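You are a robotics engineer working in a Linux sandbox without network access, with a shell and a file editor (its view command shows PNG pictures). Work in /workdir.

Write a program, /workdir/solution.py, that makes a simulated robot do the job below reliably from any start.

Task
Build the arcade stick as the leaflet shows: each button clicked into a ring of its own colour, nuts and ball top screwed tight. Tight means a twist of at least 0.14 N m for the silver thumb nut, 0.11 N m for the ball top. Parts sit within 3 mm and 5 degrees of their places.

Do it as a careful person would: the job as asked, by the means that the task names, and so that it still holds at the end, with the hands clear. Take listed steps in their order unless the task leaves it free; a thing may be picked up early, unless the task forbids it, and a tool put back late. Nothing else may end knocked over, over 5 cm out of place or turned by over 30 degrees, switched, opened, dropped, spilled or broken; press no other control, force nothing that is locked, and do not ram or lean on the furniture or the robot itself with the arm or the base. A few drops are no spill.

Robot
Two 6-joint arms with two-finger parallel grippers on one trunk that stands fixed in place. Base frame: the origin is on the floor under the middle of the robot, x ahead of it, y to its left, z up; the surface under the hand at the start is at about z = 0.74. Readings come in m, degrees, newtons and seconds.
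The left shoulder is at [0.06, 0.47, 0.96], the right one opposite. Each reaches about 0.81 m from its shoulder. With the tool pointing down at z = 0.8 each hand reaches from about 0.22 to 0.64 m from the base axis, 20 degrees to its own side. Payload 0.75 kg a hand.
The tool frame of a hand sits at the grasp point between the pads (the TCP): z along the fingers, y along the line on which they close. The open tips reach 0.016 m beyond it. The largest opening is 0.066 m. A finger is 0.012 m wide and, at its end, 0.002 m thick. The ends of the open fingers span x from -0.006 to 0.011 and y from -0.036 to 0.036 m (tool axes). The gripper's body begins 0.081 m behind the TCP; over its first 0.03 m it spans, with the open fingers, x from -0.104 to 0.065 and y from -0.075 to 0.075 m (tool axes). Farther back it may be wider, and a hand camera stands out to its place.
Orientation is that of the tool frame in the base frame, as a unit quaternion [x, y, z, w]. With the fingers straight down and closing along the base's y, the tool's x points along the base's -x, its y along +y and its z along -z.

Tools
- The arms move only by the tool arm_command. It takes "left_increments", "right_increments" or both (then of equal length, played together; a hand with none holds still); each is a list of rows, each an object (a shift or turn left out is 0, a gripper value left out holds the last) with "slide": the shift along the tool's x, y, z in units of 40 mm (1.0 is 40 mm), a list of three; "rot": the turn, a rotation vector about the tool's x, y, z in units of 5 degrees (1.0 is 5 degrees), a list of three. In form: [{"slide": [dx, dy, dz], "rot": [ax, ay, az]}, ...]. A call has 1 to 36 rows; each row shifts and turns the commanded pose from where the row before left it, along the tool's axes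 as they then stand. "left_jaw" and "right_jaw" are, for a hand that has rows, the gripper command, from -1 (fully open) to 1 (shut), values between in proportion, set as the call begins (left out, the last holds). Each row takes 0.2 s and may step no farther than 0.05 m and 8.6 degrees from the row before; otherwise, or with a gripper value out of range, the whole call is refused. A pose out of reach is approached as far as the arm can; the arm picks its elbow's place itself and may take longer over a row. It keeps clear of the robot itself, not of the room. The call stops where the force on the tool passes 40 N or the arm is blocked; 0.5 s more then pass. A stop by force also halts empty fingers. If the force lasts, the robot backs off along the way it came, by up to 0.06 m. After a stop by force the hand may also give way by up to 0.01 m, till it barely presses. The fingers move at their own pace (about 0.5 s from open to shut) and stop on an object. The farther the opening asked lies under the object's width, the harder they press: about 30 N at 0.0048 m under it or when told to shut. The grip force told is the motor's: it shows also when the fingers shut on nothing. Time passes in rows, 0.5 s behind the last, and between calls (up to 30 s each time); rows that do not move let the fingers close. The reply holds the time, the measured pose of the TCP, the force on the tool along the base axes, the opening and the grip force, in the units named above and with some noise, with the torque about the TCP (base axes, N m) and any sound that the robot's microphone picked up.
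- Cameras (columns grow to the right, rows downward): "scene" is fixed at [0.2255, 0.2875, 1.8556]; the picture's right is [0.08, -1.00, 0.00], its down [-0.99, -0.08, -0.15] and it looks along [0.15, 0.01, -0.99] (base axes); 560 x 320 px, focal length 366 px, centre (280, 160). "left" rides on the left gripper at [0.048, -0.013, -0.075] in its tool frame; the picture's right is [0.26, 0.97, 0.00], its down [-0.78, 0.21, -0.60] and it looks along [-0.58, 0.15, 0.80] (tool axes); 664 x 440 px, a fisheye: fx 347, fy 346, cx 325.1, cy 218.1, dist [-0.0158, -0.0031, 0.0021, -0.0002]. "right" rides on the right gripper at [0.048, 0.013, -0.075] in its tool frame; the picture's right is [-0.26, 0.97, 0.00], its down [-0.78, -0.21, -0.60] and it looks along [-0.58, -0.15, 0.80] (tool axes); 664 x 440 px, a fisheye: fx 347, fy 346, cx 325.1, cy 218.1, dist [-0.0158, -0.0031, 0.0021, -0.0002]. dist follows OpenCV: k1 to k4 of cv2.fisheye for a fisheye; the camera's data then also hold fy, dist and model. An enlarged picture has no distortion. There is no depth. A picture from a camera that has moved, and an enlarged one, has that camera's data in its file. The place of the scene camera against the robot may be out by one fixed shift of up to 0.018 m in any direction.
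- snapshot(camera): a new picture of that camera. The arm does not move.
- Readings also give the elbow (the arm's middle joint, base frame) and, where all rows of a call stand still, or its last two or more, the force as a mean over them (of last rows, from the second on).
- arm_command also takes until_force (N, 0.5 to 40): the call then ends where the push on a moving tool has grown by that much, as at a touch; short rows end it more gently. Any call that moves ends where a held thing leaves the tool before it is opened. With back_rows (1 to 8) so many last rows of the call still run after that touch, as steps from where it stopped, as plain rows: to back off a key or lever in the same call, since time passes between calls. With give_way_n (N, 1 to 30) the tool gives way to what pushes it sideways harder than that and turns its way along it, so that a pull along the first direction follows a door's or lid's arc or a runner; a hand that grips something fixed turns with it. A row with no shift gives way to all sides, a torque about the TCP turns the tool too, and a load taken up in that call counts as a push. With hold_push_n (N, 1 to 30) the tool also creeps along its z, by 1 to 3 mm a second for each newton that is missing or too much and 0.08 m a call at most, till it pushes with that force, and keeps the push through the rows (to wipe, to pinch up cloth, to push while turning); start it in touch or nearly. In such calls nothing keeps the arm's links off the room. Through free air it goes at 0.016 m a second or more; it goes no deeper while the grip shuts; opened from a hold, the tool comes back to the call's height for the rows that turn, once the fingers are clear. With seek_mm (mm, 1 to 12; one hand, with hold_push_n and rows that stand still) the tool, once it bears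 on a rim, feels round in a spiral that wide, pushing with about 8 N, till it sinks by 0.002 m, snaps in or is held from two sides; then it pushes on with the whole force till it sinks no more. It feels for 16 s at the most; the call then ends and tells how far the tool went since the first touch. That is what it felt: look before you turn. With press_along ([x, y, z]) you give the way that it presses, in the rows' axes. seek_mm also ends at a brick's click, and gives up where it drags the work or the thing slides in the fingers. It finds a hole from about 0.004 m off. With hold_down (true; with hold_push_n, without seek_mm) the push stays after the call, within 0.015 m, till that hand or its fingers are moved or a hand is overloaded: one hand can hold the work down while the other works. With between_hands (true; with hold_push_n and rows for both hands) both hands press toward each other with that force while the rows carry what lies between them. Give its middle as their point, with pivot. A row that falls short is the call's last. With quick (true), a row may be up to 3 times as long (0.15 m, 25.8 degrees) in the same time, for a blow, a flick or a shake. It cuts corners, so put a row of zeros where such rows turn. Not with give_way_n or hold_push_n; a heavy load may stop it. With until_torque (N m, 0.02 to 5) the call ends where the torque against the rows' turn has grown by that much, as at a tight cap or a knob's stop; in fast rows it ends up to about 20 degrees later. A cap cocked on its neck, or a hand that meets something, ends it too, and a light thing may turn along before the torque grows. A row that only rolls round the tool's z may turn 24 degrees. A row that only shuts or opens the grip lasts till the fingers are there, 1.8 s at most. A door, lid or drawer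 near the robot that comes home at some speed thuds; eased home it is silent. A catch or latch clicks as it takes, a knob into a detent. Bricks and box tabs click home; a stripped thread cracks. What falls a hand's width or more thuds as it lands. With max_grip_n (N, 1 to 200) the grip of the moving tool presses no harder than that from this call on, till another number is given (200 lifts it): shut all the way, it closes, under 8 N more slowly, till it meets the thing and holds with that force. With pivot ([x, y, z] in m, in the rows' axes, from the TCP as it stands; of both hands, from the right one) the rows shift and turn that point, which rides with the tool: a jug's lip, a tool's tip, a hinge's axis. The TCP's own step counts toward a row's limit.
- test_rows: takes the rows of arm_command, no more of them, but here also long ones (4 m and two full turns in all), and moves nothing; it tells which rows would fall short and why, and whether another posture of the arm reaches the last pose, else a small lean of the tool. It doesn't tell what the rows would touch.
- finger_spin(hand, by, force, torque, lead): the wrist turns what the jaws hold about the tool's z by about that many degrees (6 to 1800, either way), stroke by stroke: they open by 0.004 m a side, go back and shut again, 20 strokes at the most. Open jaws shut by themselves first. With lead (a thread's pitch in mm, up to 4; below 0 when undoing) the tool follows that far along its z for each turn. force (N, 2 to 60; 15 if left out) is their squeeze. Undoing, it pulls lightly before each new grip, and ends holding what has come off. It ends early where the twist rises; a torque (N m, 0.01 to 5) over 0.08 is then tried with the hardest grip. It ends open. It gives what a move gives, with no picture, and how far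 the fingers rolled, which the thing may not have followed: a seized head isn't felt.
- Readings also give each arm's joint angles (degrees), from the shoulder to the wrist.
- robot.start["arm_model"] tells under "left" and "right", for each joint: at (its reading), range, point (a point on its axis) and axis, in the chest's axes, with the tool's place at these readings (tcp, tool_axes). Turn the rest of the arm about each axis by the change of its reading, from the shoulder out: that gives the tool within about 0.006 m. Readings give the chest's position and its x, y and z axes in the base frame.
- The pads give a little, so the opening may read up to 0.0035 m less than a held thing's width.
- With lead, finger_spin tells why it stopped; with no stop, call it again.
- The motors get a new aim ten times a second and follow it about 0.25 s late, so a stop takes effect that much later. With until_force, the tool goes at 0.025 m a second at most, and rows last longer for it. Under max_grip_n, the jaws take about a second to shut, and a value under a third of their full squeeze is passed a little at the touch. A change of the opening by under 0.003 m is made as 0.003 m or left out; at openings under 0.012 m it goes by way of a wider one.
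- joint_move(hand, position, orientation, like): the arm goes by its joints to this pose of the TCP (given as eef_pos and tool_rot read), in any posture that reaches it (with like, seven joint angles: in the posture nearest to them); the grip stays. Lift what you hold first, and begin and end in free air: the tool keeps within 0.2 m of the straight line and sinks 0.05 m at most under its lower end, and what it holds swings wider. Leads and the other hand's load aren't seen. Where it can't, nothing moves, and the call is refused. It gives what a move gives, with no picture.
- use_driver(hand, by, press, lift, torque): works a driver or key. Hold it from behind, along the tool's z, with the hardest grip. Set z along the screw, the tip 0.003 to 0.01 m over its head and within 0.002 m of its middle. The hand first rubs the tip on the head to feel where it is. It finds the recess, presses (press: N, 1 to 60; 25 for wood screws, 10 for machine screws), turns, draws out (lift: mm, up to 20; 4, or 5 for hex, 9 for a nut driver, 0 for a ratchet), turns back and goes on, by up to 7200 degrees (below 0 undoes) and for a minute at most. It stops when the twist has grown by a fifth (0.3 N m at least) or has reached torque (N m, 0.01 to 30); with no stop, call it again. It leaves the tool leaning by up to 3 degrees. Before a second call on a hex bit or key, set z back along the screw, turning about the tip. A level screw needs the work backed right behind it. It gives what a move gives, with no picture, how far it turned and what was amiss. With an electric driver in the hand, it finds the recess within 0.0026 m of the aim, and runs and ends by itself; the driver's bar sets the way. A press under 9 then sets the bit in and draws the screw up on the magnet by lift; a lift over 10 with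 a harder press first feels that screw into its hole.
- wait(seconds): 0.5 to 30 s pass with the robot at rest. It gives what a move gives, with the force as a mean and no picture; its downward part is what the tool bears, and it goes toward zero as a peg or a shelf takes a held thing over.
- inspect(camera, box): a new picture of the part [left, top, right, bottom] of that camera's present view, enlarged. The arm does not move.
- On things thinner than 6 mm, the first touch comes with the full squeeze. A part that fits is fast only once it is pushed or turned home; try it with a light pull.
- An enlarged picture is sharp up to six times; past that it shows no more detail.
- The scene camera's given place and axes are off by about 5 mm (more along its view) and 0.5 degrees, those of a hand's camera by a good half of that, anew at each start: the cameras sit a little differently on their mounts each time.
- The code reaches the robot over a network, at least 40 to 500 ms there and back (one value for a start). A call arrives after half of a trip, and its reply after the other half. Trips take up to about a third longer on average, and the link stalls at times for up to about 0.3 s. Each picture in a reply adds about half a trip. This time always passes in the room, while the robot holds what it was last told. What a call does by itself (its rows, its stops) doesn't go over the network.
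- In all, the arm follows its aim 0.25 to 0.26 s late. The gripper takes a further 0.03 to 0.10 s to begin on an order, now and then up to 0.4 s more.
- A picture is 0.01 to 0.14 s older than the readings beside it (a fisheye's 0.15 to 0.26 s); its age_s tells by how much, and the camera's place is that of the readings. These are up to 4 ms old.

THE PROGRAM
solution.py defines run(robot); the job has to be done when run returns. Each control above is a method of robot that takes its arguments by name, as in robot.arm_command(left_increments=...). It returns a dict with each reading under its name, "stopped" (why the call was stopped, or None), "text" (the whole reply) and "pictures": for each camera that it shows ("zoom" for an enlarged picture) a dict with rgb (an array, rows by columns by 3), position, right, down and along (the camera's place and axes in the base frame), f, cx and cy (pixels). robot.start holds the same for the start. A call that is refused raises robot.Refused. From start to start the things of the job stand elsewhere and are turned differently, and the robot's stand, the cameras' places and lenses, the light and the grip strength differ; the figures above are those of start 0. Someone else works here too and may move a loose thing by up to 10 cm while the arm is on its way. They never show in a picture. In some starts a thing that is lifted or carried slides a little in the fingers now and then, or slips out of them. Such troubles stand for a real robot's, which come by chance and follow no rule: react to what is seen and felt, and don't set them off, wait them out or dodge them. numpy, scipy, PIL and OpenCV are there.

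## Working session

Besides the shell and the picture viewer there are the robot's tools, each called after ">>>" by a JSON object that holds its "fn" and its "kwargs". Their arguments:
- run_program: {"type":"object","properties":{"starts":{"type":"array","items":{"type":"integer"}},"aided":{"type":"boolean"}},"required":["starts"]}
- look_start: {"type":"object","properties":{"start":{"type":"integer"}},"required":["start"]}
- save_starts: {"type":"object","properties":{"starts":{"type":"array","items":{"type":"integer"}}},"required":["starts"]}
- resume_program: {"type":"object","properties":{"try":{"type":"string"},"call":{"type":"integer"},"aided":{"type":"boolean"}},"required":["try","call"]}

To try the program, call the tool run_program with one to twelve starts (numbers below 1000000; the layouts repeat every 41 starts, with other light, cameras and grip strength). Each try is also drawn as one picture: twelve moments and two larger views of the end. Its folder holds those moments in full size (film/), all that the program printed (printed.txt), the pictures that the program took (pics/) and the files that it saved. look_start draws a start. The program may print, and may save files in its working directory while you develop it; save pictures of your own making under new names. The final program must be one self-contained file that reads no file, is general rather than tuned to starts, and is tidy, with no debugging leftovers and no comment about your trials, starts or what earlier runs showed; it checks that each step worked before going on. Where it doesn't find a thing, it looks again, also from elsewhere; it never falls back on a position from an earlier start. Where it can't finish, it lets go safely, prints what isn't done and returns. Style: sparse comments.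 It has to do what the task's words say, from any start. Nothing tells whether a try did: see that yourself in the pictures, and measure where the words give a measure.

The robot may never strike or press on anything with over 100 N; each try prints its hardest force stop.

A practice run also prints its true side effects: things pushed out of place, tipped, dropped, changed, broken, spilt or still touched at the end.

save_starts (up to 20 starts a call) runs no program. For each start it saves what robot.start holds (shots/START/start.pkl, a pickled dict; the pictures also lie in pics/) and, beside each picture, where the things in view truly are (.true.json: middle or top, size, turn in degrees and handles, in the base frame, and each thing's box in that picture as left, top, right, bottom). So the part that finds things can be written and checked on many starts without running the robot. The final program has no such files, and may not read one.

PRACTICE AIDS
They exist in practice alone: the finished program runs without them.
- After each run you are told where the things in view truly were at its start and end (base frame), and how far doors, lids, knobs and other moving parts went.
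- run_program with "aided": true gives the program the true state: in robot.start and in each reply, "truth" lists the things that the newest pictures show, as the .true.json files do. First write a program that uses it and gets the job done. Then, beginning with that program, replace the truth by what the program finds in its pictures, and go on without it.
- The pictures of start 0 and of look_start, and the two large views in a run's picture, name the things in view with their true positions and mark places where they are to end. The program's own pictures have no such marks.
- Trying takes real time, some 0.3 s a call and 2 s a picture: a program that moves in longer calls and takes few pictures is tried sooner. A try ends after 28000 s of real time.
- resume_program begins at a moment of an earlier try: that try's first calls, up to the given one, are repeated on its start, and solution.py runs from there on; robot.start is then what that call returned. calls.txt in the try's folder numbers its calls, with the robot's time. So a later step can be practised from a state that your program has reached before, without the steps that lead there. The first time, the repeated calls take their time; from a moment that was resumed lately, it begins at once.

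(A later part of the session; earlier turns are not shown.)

```bash
cd /workdir; ls; wc -l src/*.py dev/*.py
```

```text
__pycache__
dev
pics
runs
shots
solution.py
src
start0
   120 src/a_geom.py
   312 src/b_view.py
   140 src/c_models.py
   190 src/d_kin.py
   206 src/e_arm.py
   210 src/f_bench.py
    21 src/g_find.py
   247 src/h_handle.py
    57 src/i_build.py
     4 dev/_tmp.py
    33 dev/an8.py
    26 dev/an8b.py
    15 dev/an8c.py
    29 dev/an8d.py
    26 dev/an8e.py
    12 dev/an9.py
    13 dev/an9b.py
    51 dev/ba.py
    12 dev/ba2.py
    32 dev/ba3.py
    33 dev/ba4.py
    25 dev/bal.py
    74 dev/base0.py
    13 dev/cal0.py
    43 dev/calv.py
    62 dev/core.py
    52 dev/finger.py
    20 dev/fit1.py
    21 dev/fric.py
    11 dev/fric2.py
    60 dev/logged.py
    35 dev/mock.py
    20 dev/mont.py
    13 dev/show.py
    52 dev/t_1.py
    46 dev/t_err.py
    19 dev/t_j2.py
    20 dev/t_servo.py
    16 dev/t_servo2.py
    14 dev/t_stair.py
    16 dev/t_survey.py
    13 dev/util.py
  2434 total
```

```bash
cd /workdir; cat src/a_geom.py src/b_view.py
```

```text
"""Builds the arcade stick with two soft arms, guided by model fits in the cameras' pictures."""
import functools
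import itertools

import cv2
import numpy as np
from scipy.linalg import block_diag
from scipy.spatial import ConvexHull
from scipy.spatial.transform import Rotation

MM = 1e-3
DEG = np.pi / 180
UP = np.array([0.0, 0.0, 1.0])
DOWN = np.diag([-1.0, 1.0, -1.0])
HANDS = ("left", "right")


# ---------------------------------------------------------------- geometry

def unit(v):
    v = np.asarray(v, float)
    return v / np.maximum(np.linalg.norm(v, axis=-1, keepdims=True), 1e-12)


def norm(v):
    return float(np.linalg.norm(v))


def rot(vector):
    return cv2.Rodrigues(np.asarray(vector, float))[0]


def rotvec(R):
    return Rotation.from_matrix(R[:3, :3]).as_rotvec()


def rot_y(a):
    c, s = np.cos(a), np.sin(a)
    return np.array([[c, 0, s], [0, 1, 0], [-s, 0, c]])


def rot_z(a):
    c, s = np.cos(a), np.sin(a)
    return np.array([[c, -s, 0], [s, c, 0], [0, 0, 1]])


def wrap(a, period=2 * np.pi):
    return (a + period / 2) % period - period / 2


def frame(p=(0, 0, 0), R=None):
    T = np.eye(4)
    T[:3, 3] = p
    if R is not None:
        T[:3, :3] = R
    return T


def inv(T):
    return frame(-T[:3, :3].T @ T[:3, 3], T[:3, :3].T)


def apply(T, P):
    return np.asarray(P, float) @ T[:3, :3].T + T[:3, 3]


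def nudged(T, step):
    """T shifted by step[:3] and turned about its own origin by step[3:], in outer axes."""
    return frame(T[:3, 3] + step[:3], rot(step[3:]) @ T[:3, :3])


def gap(T, T0):
    """The step that nudges T0 onto T."""
    return np.r_[T[:3, 3] - T0[:3, 3], rotvec(T[:3, :3] @ T0[:3, :3].T)]


def lifted(T, height):
    return frame(T[:3, 3] + height * UP, T[:3, :3])


def yaw_of(T):
    return np.arctan2(T[1, 0] - T[0, 1], T[0, 0] + T[1, 1])


def tilt_of(T):
    return np.arccos(np.clip(T[2, 2], -1, 1))


def swing(a, b):
    """The shortest rotation that takes direction a to direction b."""
    axis = np.cross(a, b)
    if norm(axis) < 1e-9:
        axis = np.cross(a, [0.36, 0.48, 0.8])
    return rot(unit(axis) * np.arctan2(norm(np.cross(a, b)), np.dot(a, b)))


def skew(v):
    return np.array([[0, -v[2], v[1]], [v[2], 0, -v[0]], [-v[1], v[0], 0]])


def spread(*sigmas):
    return np.diag(np.square(sigmas))


def camera_frame(picture):
    axes = np.c_[picture["right"], picture["down"], picture["along"]]
    return frame(picture["position"], Rotation.from_matrix(axes).as_matrix())


def tool_frame(reply, hand):
    return frame(reply[hand + "_eef_pos"], Rotation.from_quat(reply[hand + "_tool_rot"]).as_matrix())


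def ring(count):
    a = np.arange(count) * 2 * np.pi / count
    return np.c_[np.cos(a), np.sin(a), np.zeros(count)]


def grid(*axes):
    return np.array(list(itertools.product(*axes)), float)


# ---------------------------------------------------------------- pictures and model fits

class View:
    """A picture, its lens, the camera's place T and the solids that may block its sight."""

    def __init__(self, picture, T, blockers=()):
        self.rgb = np.asarray(picture["rgb"])
        self.T = T
        self.blockers = list(blockers)
        self.size = np.array(self.rgb.shape[1::-1])
        self.focal = np.array([picture["f"], picture.get("fy", picture["f"])], float)
        self.centre = np.array([picture["cx"], picture["cy"]], float) - 0.5
        self.dist = np.asarray(picture["dist"], float) if picture.get("model") == "fisheye" else None
        self.blurs = {}

    @property
    def eye(self):
        return self.T[:3, 3]

    def warp(self, angle):
        return angle * np.polyval(np.r_[self.dist[::-1], 1.0], angle * angle)

    def project(self, P):
        q = (np.asarray(P, float) - self.eye) @ self.T[:3, :3]
        if self.dist is None:
            return self.centre + self.focal * q[..., :2] / np.maximum(q[..., 2:], 1e-4)
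        r = np.hypot(q[..., 0], q[..., 1]) + 1e-12
        return self.centre + self.focal * q[..., :2] * (self.warp(np.arctan2(r, q[..., 2])) / r)[..., None]

    def rays(self, uv):
        xy = (np.asarray(uv, float) - self.centre) / self.focal
        depth = np.ones(xy.shape[:-1])
        if self.dist is not None:
            r = np.linalg.norm(xy, axis=-1) + 1e-12
            angle = r
            for _ in range(3):
                angle = angle + r - self.warp(angle)
            depth = r / np.tan(angle)
        return unit(np.concatenate([xy, depth[..., None]], -1)) @ self.T[:3, :3].T

    def on_level(self, uv, z):
        rays = self.rays(uv)
        return self.eye + rays * ((z - self.eye[2]) / np.minimum(rays[..., 2:], -1e-3))

    def scale(self, point):
        """Pixels per metre at a point."""
        return self.focal[0] / norm(point - self.eye)

    def box_round(self, point, size):
        half = np.clip(size / 2 * self.scale(point), 12, self.size[1] / 2 - 1)
        middle = np.clip(self.project(point), half, self.size - 1 - half)
        return np.round(np.r_[middle - half, middle + half]).astype(int).tolist()

    def inside(self, uv, margin=3):
        ok = np.all((uv > margin) & (uv < self.size - 1 - margin), -1)
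        if self.dist is not None:
            ok &= np.linalg.norm(uv - self.size / 2, axis=-1) < 0.53 * self.size[0]
        return ok

    def sees(self, P):
        ok = self.inside(self.project(P))
        for shape, T in self.blockers:
            back = inv(T)
            ok[ok] = ~shape.hides(apply(back, self.eye), apply(back, P[ok]))
        return ok

    def sample(self, uv, blur=1.0):
        blur = 2 ** (round(2 * np.log2(max(blur, 0.7))) / 2)
        if blur not in self.blurs:
            self.blurs[blur] = cv2.GaussianBlur(self.rgb.astype(np.float32), (0, 0), blur)
        flat = np.asarray(uv, np.float32).reshape(-1, 2)
        rows = np.resize(flat, (len(flat) // 512 + 1, 512, 2))
        out = cv2.remap(self.blurs[blur], rows, None, cv2.INTER_LINEAR, borderMode=cv2.BORDER_REPLICATE)
        return out.reshape(-1, 3)[:len(flat)].reshape(np.shape(uv)[:-1] + (3,))

    def edges_across(self, uv, normal, reach, polarity, keep=3):
        """Offsets along each normal to the strongest edges within reach, and their contrasts."""
        step = max(1.0, reach / 8)
        count = int(np.ceil(reach / step)) + 2
        along = normal[:, ::-1] * [1, -1]
        taps = (uv[:, None, None] + normal[:, None, None] * (np.arange(-count, count + 1) * step)[:, None, None]
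                + along[:, None, None] * (np.arange(-2, 3) * 1.3 * step)[:, None])
        colour = np.sqrt(self.sample(taps, 0.9 * step) + 6)
        across = (colour[:, 2:] - colour[:, :-2]).mean(2)
        sideways = (colour[:, 1:-1, 3:] - colour[:, 1:-1, :2]).mean(2) * 2 / 3.9
        strength = np.linalg.norm(across, axis=-1)
        mid, before, after = strength[:, 1:-1], strength[:, :-2], strength[:, 2:]
        contrast = mid - 1.5 * np.linalg.norm(sideways, axis=-1)[:, 1:-1]
        wrong_way = polarity[:, None] * across.sum(-1)[:, 1:-1] > 0
        contrast[(mid < before) | (mid <= after) | wrong_way] = 0
        fine = 0.5 * (before - after) / np.minimum(before - 2 * mid + after, -1e-6)
        offsets = (np.arange(2 - count, count - 1) + np.clip(fine, -0.5, 0.5)) * step
        best = np.argsort(-contrast, 1)[:, :keep]
        return np.take_along_axis(offsets, best, 1), np.maximum(np.take_along_axis(contrast, best, 1), 0)


class Hull:
    """A convex solid, from its corners in mm."""

    def __init__(self, corners):
        self.corners = np.asarray(corners, float) * MM
        planes = np.unique(ConvexHull(self.corners).equations.round(7), axis=0)
        self.normals, self.offsets = planes[:, :3], planes[:, 3]

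    def hides(self, eye, P, skin):
        start = P @ self.normals.T + self.offsets + skin
        rate = (eye - P) @ self.normals.T
        t = -start / np.where(np.abs(rate) < 1e-12, 1e-12, rate)
        enter = np.where(rate < 0, t, 0).max(1, initial=0)
        return enter < np.where(rate < 0, 1, t).min(1, initial=1)


class Shape:
    """Edges and solids of a rigid thing, given in mm in its own axes.

    Every edge sample has a direction to the outside and a polarity: 1 where the inside is known
    to be the brighter side, -1 where it is the darker one, else 0."""

    def __init__(self, pitch=2.0, skin=0.15):
        self.pitch, self.skin = pitch, skin * MM
        self.solids, self.rounds, self.balls = [], [], []
        self.samples = np.zeros((0, 10))

    def add(self, points, tangents, outward, polarity):
        block = np.zeros((len(points), 10))
        block[:, :3], block[:, 3:6], block[:, 6:9], block[:, 9] = points * MM, tangents, outward, polarity
        self.samples = np.vstack([self.samples, block])
        return self

    def line(self, a, b, outward=(0, 0, 0), polarity=0):
        a, b = np.array(a, float), np.array(b, float)
        count = max(1, round(norm(b - a) / self.pitch))
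        return self.add(a + np.outer((np.arange(count) + 0.5) / count, b - a), unit(b - a), outward, polarity)

    def rect(self, x, y, z, polarity=0):
        for side, out in enumerate((-1, 1)):
            self.line((x[side], y[0], z), (x[side], y[1], z), (out, 0, 0), polarity)
            self.line((x[0], y[side], z), (x[1], y[side], z), (0, out, 0), polarity)
        return self

    def block(self, x, y, z):
        self.solids.append(Hull(grid(x, y, z)))
        return self

    def box(self, x, y, z, foot=True):
        for a, b in itertools.product(x, y):
            self.line((a, b, z[0]), (a, b, z[1]))
        if foot:
            self.rect(x, y, z[0])
        return self.rect(x, y, z[1]).block(x, y, z)

    def circle(self, radius, z, at=(0, 0), polarity=0):
        out = ring(max(12, round(2 * np.pi * radius / self.pitch)))
        return self.add(out * radius + (*at, z), np.cross(UP, out), out, polarity)

    def cylinder(self, radius, z, at=(0, 0), rims=(0, 1), top_radius=None):
        radii = (radius, top_radius or radius)
        self.solids.append(Hull(np.vstack([ring(24) * r + (*at, h) for r, h in zip(radii, z)])))
        self.rounds.append((np.array(radii) * MM, np.array(z) * MM, np.array([*at, 0]) * MM))
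        for end in rims:
            self.circle(radii[end], z[end], at)
        return self

    def ball(self, radius, z):
        self.balls.append((radius * MM, z * MM * UP))
        self.solids.append(Hull(np.vstack([(ring(12) * np.cos(a) + np.sin(a) * UP) * radius + z * UP
                                           for a in np.linspace(-1.4, 1.4, 7)])))
        return self

    def hides(self, eye, P):
        hidden = np.zeros(len(P), bool)
        for solid in self.solids:
            hidden |= solid.hides(eye, P, self.skin)
        return hidden

    def outline(self, eye):
        """The edge samples that an eye at this place can see."""
        parts = [self.samples]
        for radii, z, at in self.rounds:
            flat = (eye - at) * [1, 1, 0]
            count = max(2, round((z[1] - z[0]) / MM / self.pitch))
            share = (np.arange(count) + 0.5) / count
            cosine = (radii[0] + (radii[1] - radii[0]) * (eye[2] - z[0]) / (z[1] - z[0])) / max(norm(flat), 1e-6)
            for side in (-1, 1) if abs(cosine) < 0.9 else ():
                out = rot_z(side * np.arccos(cosine)) @ unit(flat)
                a, b = (at + out * r + h * UP for r, h in zip(radii, z))
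                parts.append(np.c_[a + np.outer(share, b - a), np.tile([*unit(b - a), *out, 0], (count, 1))])
        for radius, at in self.balls:
            towards, sine = unit(eye - at), radius / norm(eye - at)
            out = ring(round(2 * np.pi * radius / MM / self.pitch)) @ swing(UP, towards).T
            points = at + radius * (sine * towards + np.sqrt(1 - sine ** 2) * out)
            parts.append(np.c_[points, np.cross(towards, out), out, np.zeros(len(out))])
        samples = np.vstack(parts)
        return samples[~self.hides(eye, samples[:, :3])]


class Fit:
    """A shape's fitted place, what the picture told about it, and the share of its edges found."""

    def __init__(self, T, information=None, score=0.0, count=0):
        self.T, self.score, self.count = T, score, count
        self.information = np.zeros((6, 6)) if information is None else information


def visible_edges(view, shape, T):
    samples = shape.outline(apply(inv(T), view.eye))
    samples = samples[view.sees(apply(T, samples[:, :3]))]
    P = apply(T, samples[:, :3])
    uv = view.project(P)
    tangent = view.project(P + 1e-4 * samples[:, 3:6] @ T[:3, :3].T) - uv
    normal = unit(tangent[:, ::-1] * [1, -1])
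    outward = np.sum((view.project(P + 1e-4 * samples[:, 6:9] @ T[:3, :3].T) - uv) * normal, 1)
    return samples[:, :3], uv, normal, samples[:, 9] * np.sign(outward)


def fit_shape(view, shape, T, covariance, reach, prior=None):
    """Moves a shape from T onto the picture's edges, searching `reach` metres to either side."""
    prior = T if prior is None else prior
    stiffness = np.linalg.inv(covariance)
    scale = view.scale(T[:3, 3])
    noise = max(0.6, 0.12 * MM * scale)
    reach, finest = reach * scale, 4 * noise
    reaches = [max(reach * 0.6 ** k, finest) for k in range(max(0, int(np.log(reach / finest) / 0.51)) + 3)]
    for reach in reaches:
        points, uv, normal, polarity = visible_edges(view, shape, T)
        if len(points) < 8:
            return Fit(T)
        offsets, contrast = view.edges_across(uv, normal, reach, polarity)
        trust = np.clip((contrast - 0.06) / 0.35, 0, 1) * (0.5 + 0.5 * contrast / (contrast.max(1, keepdims=True) + 1e-6))
        rows = np.arange(len(points))
        for width in (0.6 * reach, 0.4 * reach, 0.3 * reach):
            P = apply(T, points)
            now = view.project(P)
            misses = offsets - np.sum((now - uv) * normal, 1)[:, None]
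            weights = trust / (1 + (misses / width) ** 2) ** 2
            pick = weights.argmax(1)
            miss, weight = misses[rows, pick], weights[rows, pick]
            slope = np.stack([np.sum((view.project(P + 1e-5 * e) - now) * normal, 1) for e in np.eye(3)], 1) / 1e-5
            J = np.c_[slope, np.cross(P - T[:3, 3], slope)]
            weighted = J.T * weight / (width ** 2 * max(1.0, len(points) / 60))
            information = weighted @ J
            T = nudged(T, np.linalg.solve(information + stiffness, weighted @ miss - stiffness @ gap(T, prior)))
    return Fit(T, information, float(weight.mean()), len(points))


def best_fit(view, shape, starts, covariance, reach, good=0.7, tries=8):
    """The best fit from any of the starts, shaken out of near misses along its least certain directions."""
    def merit(fit):
        return fit.score * np.sqrt(fit.count)

    best, prior = max(((fit_shape(view, shape, T, covariance, reach), T) for T in starts), key=lambda f: merit(f[0]))
    random, points = np.random.default_rng(0), shape.samples[::7, :3]
    for _ in range(tries if len(points) else 0):
        if best.score > good or not best.count:
            break
        step = np.linalg.cholesky(np.linalg.inv(best.information + np.linalg.inv(covariance))) @ random.normal(size=6)
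        moves = view.project(apply(nudged(best.T, step), points)) - view.project(apply(best.T, points))
        size = np.sqrt(np.mean(moves ** 2) * 2) / view.scale(best.T[:3, 3])
        shaken = nudged(best.T, step * min(reach, 0.004) * 0.75 / size)
        best = max(best, fit_shape(view, shape, shaken, covariance, min(reach, 0.004), prior), key=merit)
    return best


class Plan:
    """A picture laid flat on the level of a point, `half` metres to each side, for template searches."""

    def __init__(self, view, middle, half, grain):
        self.view, self.grain = view, grain
        self.shape = tuple(2 * np.ceil(np.broadcast_to(half, 2) / grain).astype(int) + 1)
        self.origin = middle - np.r_[np.array(self.shape) // 2 * grain, 0]
        self.points = self.origin + grain * np.stack([*np.indices(self.shape), np.zeros(self.shape)], -1)
        self.rgb = view.sample(view.project(self.points), 0.5 * grain * view.scale(middle))
        coarse = self.points[::3, ::3]
        seen = view.sees(coarse.reshape(-1, 3)).reshape(coarse.shape[:2]).astype(np.uint8)
        self.seen = cv2.erode(cv2.resize(seen, self.shape[::-1], interpolation=cv2.INTER_NEAREST), np.ones((5, 5))) > 0
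        self.responses = None

    def edge_responses(self):
        if self.responses is None:
            dx, dy = np.gradient(cv2.GaussianBlur(np.sqrt(self.rgb + 6), (0, 0), 0.8), axis=(0, 1))
            across = np.array([np.linalg.norm(dx * c + dy * s, axis=-1) for c, s, _ in ring(16)[:8]], np.float32)
            strength = np.clip((2 * across - 2.5 * np.roll(across, 4, 0) - 0.08) / 0.5, 0, 1)
            strength = np.array([cv2.GaussianBlur(cv2.dilate(s, np.ones((3, 3))), (0, 0), 0.8) for s in strength])
            self.responses = (strength - 0.5 * strength.mean(0)) * self.seen
        return self.responses

    def match(self, shape, T):
        """For each cell, how well the edges of a shape that is turned like T and stands there agree."""
        samples = shape.outline(apply(inv(T), self.view.eye))
        samples = samples[::len(samples) // 250 + 1]
        rays = [apply(T, samples[:, :3] + d * samples[:, 3:6]) - self.view.eye for d in (0, 1e-4)]
        a, b = (self.view.eye + r * (self.origin[2] - self.view.eye[2]) / r[:, 2:] for r in rays)
        bins = np.round(np.arctan2(b[:, 0] - a[:, 0], a[:, 1] - b[:, 1]) * 8 / np.pi).astype(int) % 8
        cells = np.round((a - T[:3, 3])[:, :2] / self.grain).astype(int)
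        pad = np.abs(cells).max()
        responses = np.pad(self.edge_responses(), ((0, 0), (pad, pad), (pad, pad)))
        total = np.zeros(self.shape, np.float32)
        for k, (i, j) in zip(bins, cells + pad):
            total += responses[k, i:i + self.shape[0], j:j + self.shape[1]]
        return total / len(cells)

    def best_places(self, shape, poses, span, count=3):
        """The best few of the poses, each shifted on the level by up to `span`."""
        found = []
        for T in poses:
            score = self.match(shape, T)
            score[np.linalg.norm(self.points[..., :2] - T[:2, 3], axis=-1) > span] = 0
            peaks = np.argwhere((score >= cv2.dilate(score, np.ones((7, 7)))) & (score > 0.6 * score.max()))
            found += [(score[i, j], frame([*self.points[i, j, :2], T[2, 3]], T[:3, :3])) for i, j in peaks]
        return [T for _, T in sorted(found, key=lambda item: -item[0])[:count]]
```

```bash
cd /workdir; cat src/c_models.py
```

```text
# ---------------------------------------------------------------- the hand and the parts (mm)

FINGER_TIP = [(8.6, 0, 16), (-1.35, 0, 16), (8.6, 2, 16), (-1.35, 2, 16)]
FINGER_WAIST = [(15.8, 3.6, -20), (-14.2, 3.6, -20), (15.8, 17.8, -20), (-14.2, 17.8, -20)]
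FINGER_BASE = [(x, y, z) for x, z in ((16, -20), (-15, -20), (28, -33), (32, -45), (30, -81), (-30, -81))
               for y in (4 - z / 20, 28)]


def fingers(width, grow=0.0):
    """The two fingers at an opening, in the tool's axes."""
    shape = Shape(pitch=1.0, skin=0.15 - grow)
    for side in (-1, 1):
        def at(points):
            return (np.array(points, float) + (0, width / MM / 2, 0)) * (1, side, 1)
        shape.solids += [Hull(at(FINGER_TIP + FINGER_WAIST)), Hull(at(FINGER_BASE))]
        near, far, outer, far_base, outer_base = at(FINGER_TIP[:3] + [(-21.3, 5.56, -40), FINGER_WAIST[2]])
        shape.line(near, far, (0, -side, 0), -1).line(far, far_base, (0, -side, 0), -1)
        shape.line(outer, outer_base, (1, 0, 1), -1)
    return shape


@functools.lru_cache(maxsize=64)
def hand_points(width):
    """Points all over the fingers and the near side of the hand, in the tool's axes."""
    parts = [grid(range(-104, 66, 12), range(-75, 76, 15), [-81]), grid(range(42, 91, 12), range(-36, 37, 12), [-58]),
             grid([-140, 90], range(-40, 41, 20), [-150])]
    for z in (16, 12, 8, 3, -3, -10, -17, -25, -33, -42, -52, -65):
        back, front, inner, outer = (np.interp(-z, (-16, 20, 45, 81), values) for values in (
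            (-1.4, -14.2, -23, -30), (8.6, 15.8, 32, 32), (0, 3.6, 6, 8), (2, 17.8, 28, 42)))
        across = np.linspace(inner, outer, 3) + width / MM / 2
        parts.append(grid(np.linspace(back, front, 5), np.r_[across, -across], [z]))
    return np.vstack(parts) * MM


RIM, FLOOR, PANEL_TOP = 50, 4, 54
STUDS = [(-66, 116), (66, 116), (-66, -116), (66, -116)]
SHAFT, WEIGHT_SEAT, BOARD_SEAT = (0, 78), (-33, -40), (34, -40)
RINGS = [(15, 16), (-27, 16), (25, -22), (-17, -22), (25, -60), (-17, -60), (19, -98), (-23, -98)]


def rib(shape, a, b, inward, top, thickness, bevel):
    """A white rib on the case's floor, from the line a-b of its inner face."""
    a, b, inward = (np.array([*v, 0.0]) for v in (a, b, inward))
    profile = [inward * u + UP * z for u, z in
               ((0, top - bevel), (-thickness, top), (-bevel, top), (0, FLOOR), (-thickness, FLOOR))]
    shape.solids.append(Hull([end + corner for end in (a, b) for corner in profile]))
    shape.line(a + profile[0], b + profile[0], inward, 1).line(a + profile[1], b + profile[1], -inward, 1)


def case_shape():
    shape = Shape(pitch=2.5).rect((-80, 80), (-130, 130), RIM).rect((-77, 77), (-127, 127), RIM)
    (px, py), (wx, wy), (bx, by) = SHAFT, WEIGHT_SEAT, BOARD_SEAT
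    for s in (-1, 1):
        shape.block((s * 80, s * 77), (-130, 130), (0, RIM)).block((-80, 80), (s * 130, s * 127), (0, RIM))
        rib(shape, (px + s * 26.4, py - 26.4), (px + s * 26.4, py + 26.4), (-s, 0), 16, 4.2, 2.1)
        rib(shape, (px - 26.4, py + s * 26.4), (px + 26.4, py + s * 26.4), (0, -s), 16, 4.2, 2.1)
        rib(shape, (wx - 17.6, wy + s * 55.6), (wx + 17.6, wy + s * 55.6), (0, -s), 9.8, 3.2, 1.6)
        rib(shape, (bx + s * 12, by - 20), (bx + s * 12, by + 20), (-s, 0), 7.7, 3, 0)
        shape.circle(5, 7.7, (bx, by + s * 33), 1)
        for t in (-1, 1):
            rib(shape, (wx + s * 17.6, wy + t * 20), (wx + s * 17.6, wy + t * 55.6), (-s, 0), 9.8, 3.2, 1.6)
            shape.line((s * 80, t * 130, 2), (s * 80, t * 130, RIM))
    for at in STUDS:
        shape.cylinder(3, (RIM, 65), at, rims=())
        shape.solids.append(Hull([(*(r[:2] * 7 + at), z) for r in ring(8) for z in (FLOOR, RIM)]))
    return shape


def panel_shape(bottom=0):
    top, outline = bottom + 4, ((-80, 80), (-130, 130))
    shape = Shape(pitch=2.5).rect(*outline, top, 1).rect(*outline, bottom)
    for at in RINGS:
        shape.circle(18.5, top, at, -1).circle(15.8, top, at, 1)
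    for at in STUDS:
        shape.circle(3.3, top, at, -1)
    return shape.circle(10, top, SHAFT, -1).block(*outline, (bottom, top))


def board_shape():
    shape = Shape(1).box((-40, 40), (-19, 19), (0, 1.6)).box((-22, 22), (-7, 7), (1.6, 14.6))
    return shape.rect((-19, 19), (-3, 3), 14.6, -1).circle(2.7, 1.6, (-33, 0)).circle(2.7, 1.6, (33, 0))


def lever_shape():
    shape = Shape(1).box((-26, 26), (-26, 26), (0, 32)).cylinder(11, (32, 42))
    return shape.cylinder(4.5, (42, 85), rims=(1,)).cylinder(3, (85, 93), rims=())


def button_shape():
    shape = Shape(0.8).cylinder(11.5, (0, 4), rims=(0,), top_radius=14).cylinder(14, (4, 20.4), rims=())
    return shape.cylinder(16.5, (20.4, 23.8)).cylinder(12.1, (23.8, 29.5))


class Grasp:
    """The tool's frame T in a part's axes, from where the pads touch, how far the tips go past that and the width
    between them (mm), the way the fingers close, and the tool's pitch about that line and slant to it (degrees)."""

    def __init__(self, touch, depth, width, pitch, slant=0, heading=0.0, off_axis=2.5):
        self.width, self.pad = width * MM, np.array([off_axis, 0, 16 - depth]) * MM
        self.touch = np.array(touch) * MM + UP * self.width * abs(np.sin(slant * DEG)) / 4
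        R = rot_z(heading * DEG) @ rot([slant * DEG, 0, 0]) @ rot_y(pitch * DEG) @ DOWN
        self.T, self.slanted = frame(self.touch - R @ self.pad, R), slant != 0


def grasps(touch, depth, width, pitches=range(-50, 51, 10), slants=(0,), **options):
    return [Grasp(touch, depth, width, pitch, slant, **options) for pitch in pitches for slant in slants]


class Kind:
    """A sort of part: its grasps, makeshift ones that only serve to move it, and in how many turns it looks alike."""

    def __init__(self, name, shape, proper, makeshift=(), turns=24, mass=0.0):
        self.name, self.shape, self.grasps, self.makeshift, self.mass = name, shape, proper, list(makeshift), mass
        self.round = turns > 4
        self.turns = np.array([frame(R=rot_z(2 * np.pi * k / turns)) for k in range(turns)])
        self.corners = np.vstack([solid.corners for solid in shape.solids])
        self.radius, self.height = np.hypot(*self.corners.T[:2]).max(), self.corners[:, 2].max()
        self.reach = 0.0 if self.round else 0.7 * self.radius


CASE, LID = case_shape(), panel_shape(RIM)
ASLANT, ALL_ROUND = (-30, -15, 0, 15, 30), range(-135, 136, 15)
PANEL = Kind("panel", panel_shape(), grasps((-1, -3, 2), 8, 22, heading=-40.1), turns=1, mass=0.2)
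BOARD = Kind("board", board_shape(), grasps((0, 0, 10), 4.5, 14),
             grasps((0, 0, 10), 4.5, 14, ASLANT, (-32, -24, -16, -8, 8, 16, 24, 32)), turns=2)
WEIGHT = Kind("weight", Shape(1.5).box((-55, 55), (-17, 17), (0, 16)), grasps((0, 0, 10), 4, 34),
              grasps((0, 0, 10), 4, 34, ASLANT, (-19, -13, -7, 7, 13, 19)), turns=2, mass=0.47)
LEVER = Kind("lever unit", lever_shape(), grasps((0, 0, 25), 5, 52),
             grasps((0, 0, 25), 5, 52, ASLANT, (-8, 8)), turns=4, mass=0.1)
NUT = Kind("nut", Shape(0.6).cylinder(7.6, (0, 4), rims=(0,)).cylinder(10.6, (4, 14)).circle(3.8, 14, polarity=-1),
           grasps((0, 0, 9), 5, 21.2, range(-30, 31, 5), off_axis=0), grasps((0, 0, 9), 4, 21.2, ALL_ROUND))
BUTTON = Kind("button", button_shape(), grasps((0, 0, 27), 2.7, 24.2, range(-20, 21, 10), off_axis=3.3),
              grasps((0, 0, 22), 5, 33, ALL_ROUND))
WASHER = Kind("washer", Shape(0.8).cylinder(20, (0, 3)).circle(5.4, 3), grasps((0, 0, 1.5), 3, 40))
SLEEVE = Kind("sleeve", Shape(0.5).cylinder(7.4, (0, 29)).circle(5.6, 29), grasps((0, 0, 19), 5, 14.8),
              grasps((0, 0, 14.5), 3.5, 14.8, ALL_ROUND))
BALL = Kind("ball top", Shape(0.8).ball(17.5, 16), grasps((0, 0, 16), 8, 35, range(-30, 31, 5), off_axis=0),
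            grasps((0, 0, 16), 6, 35, ALL_ROUND))
```

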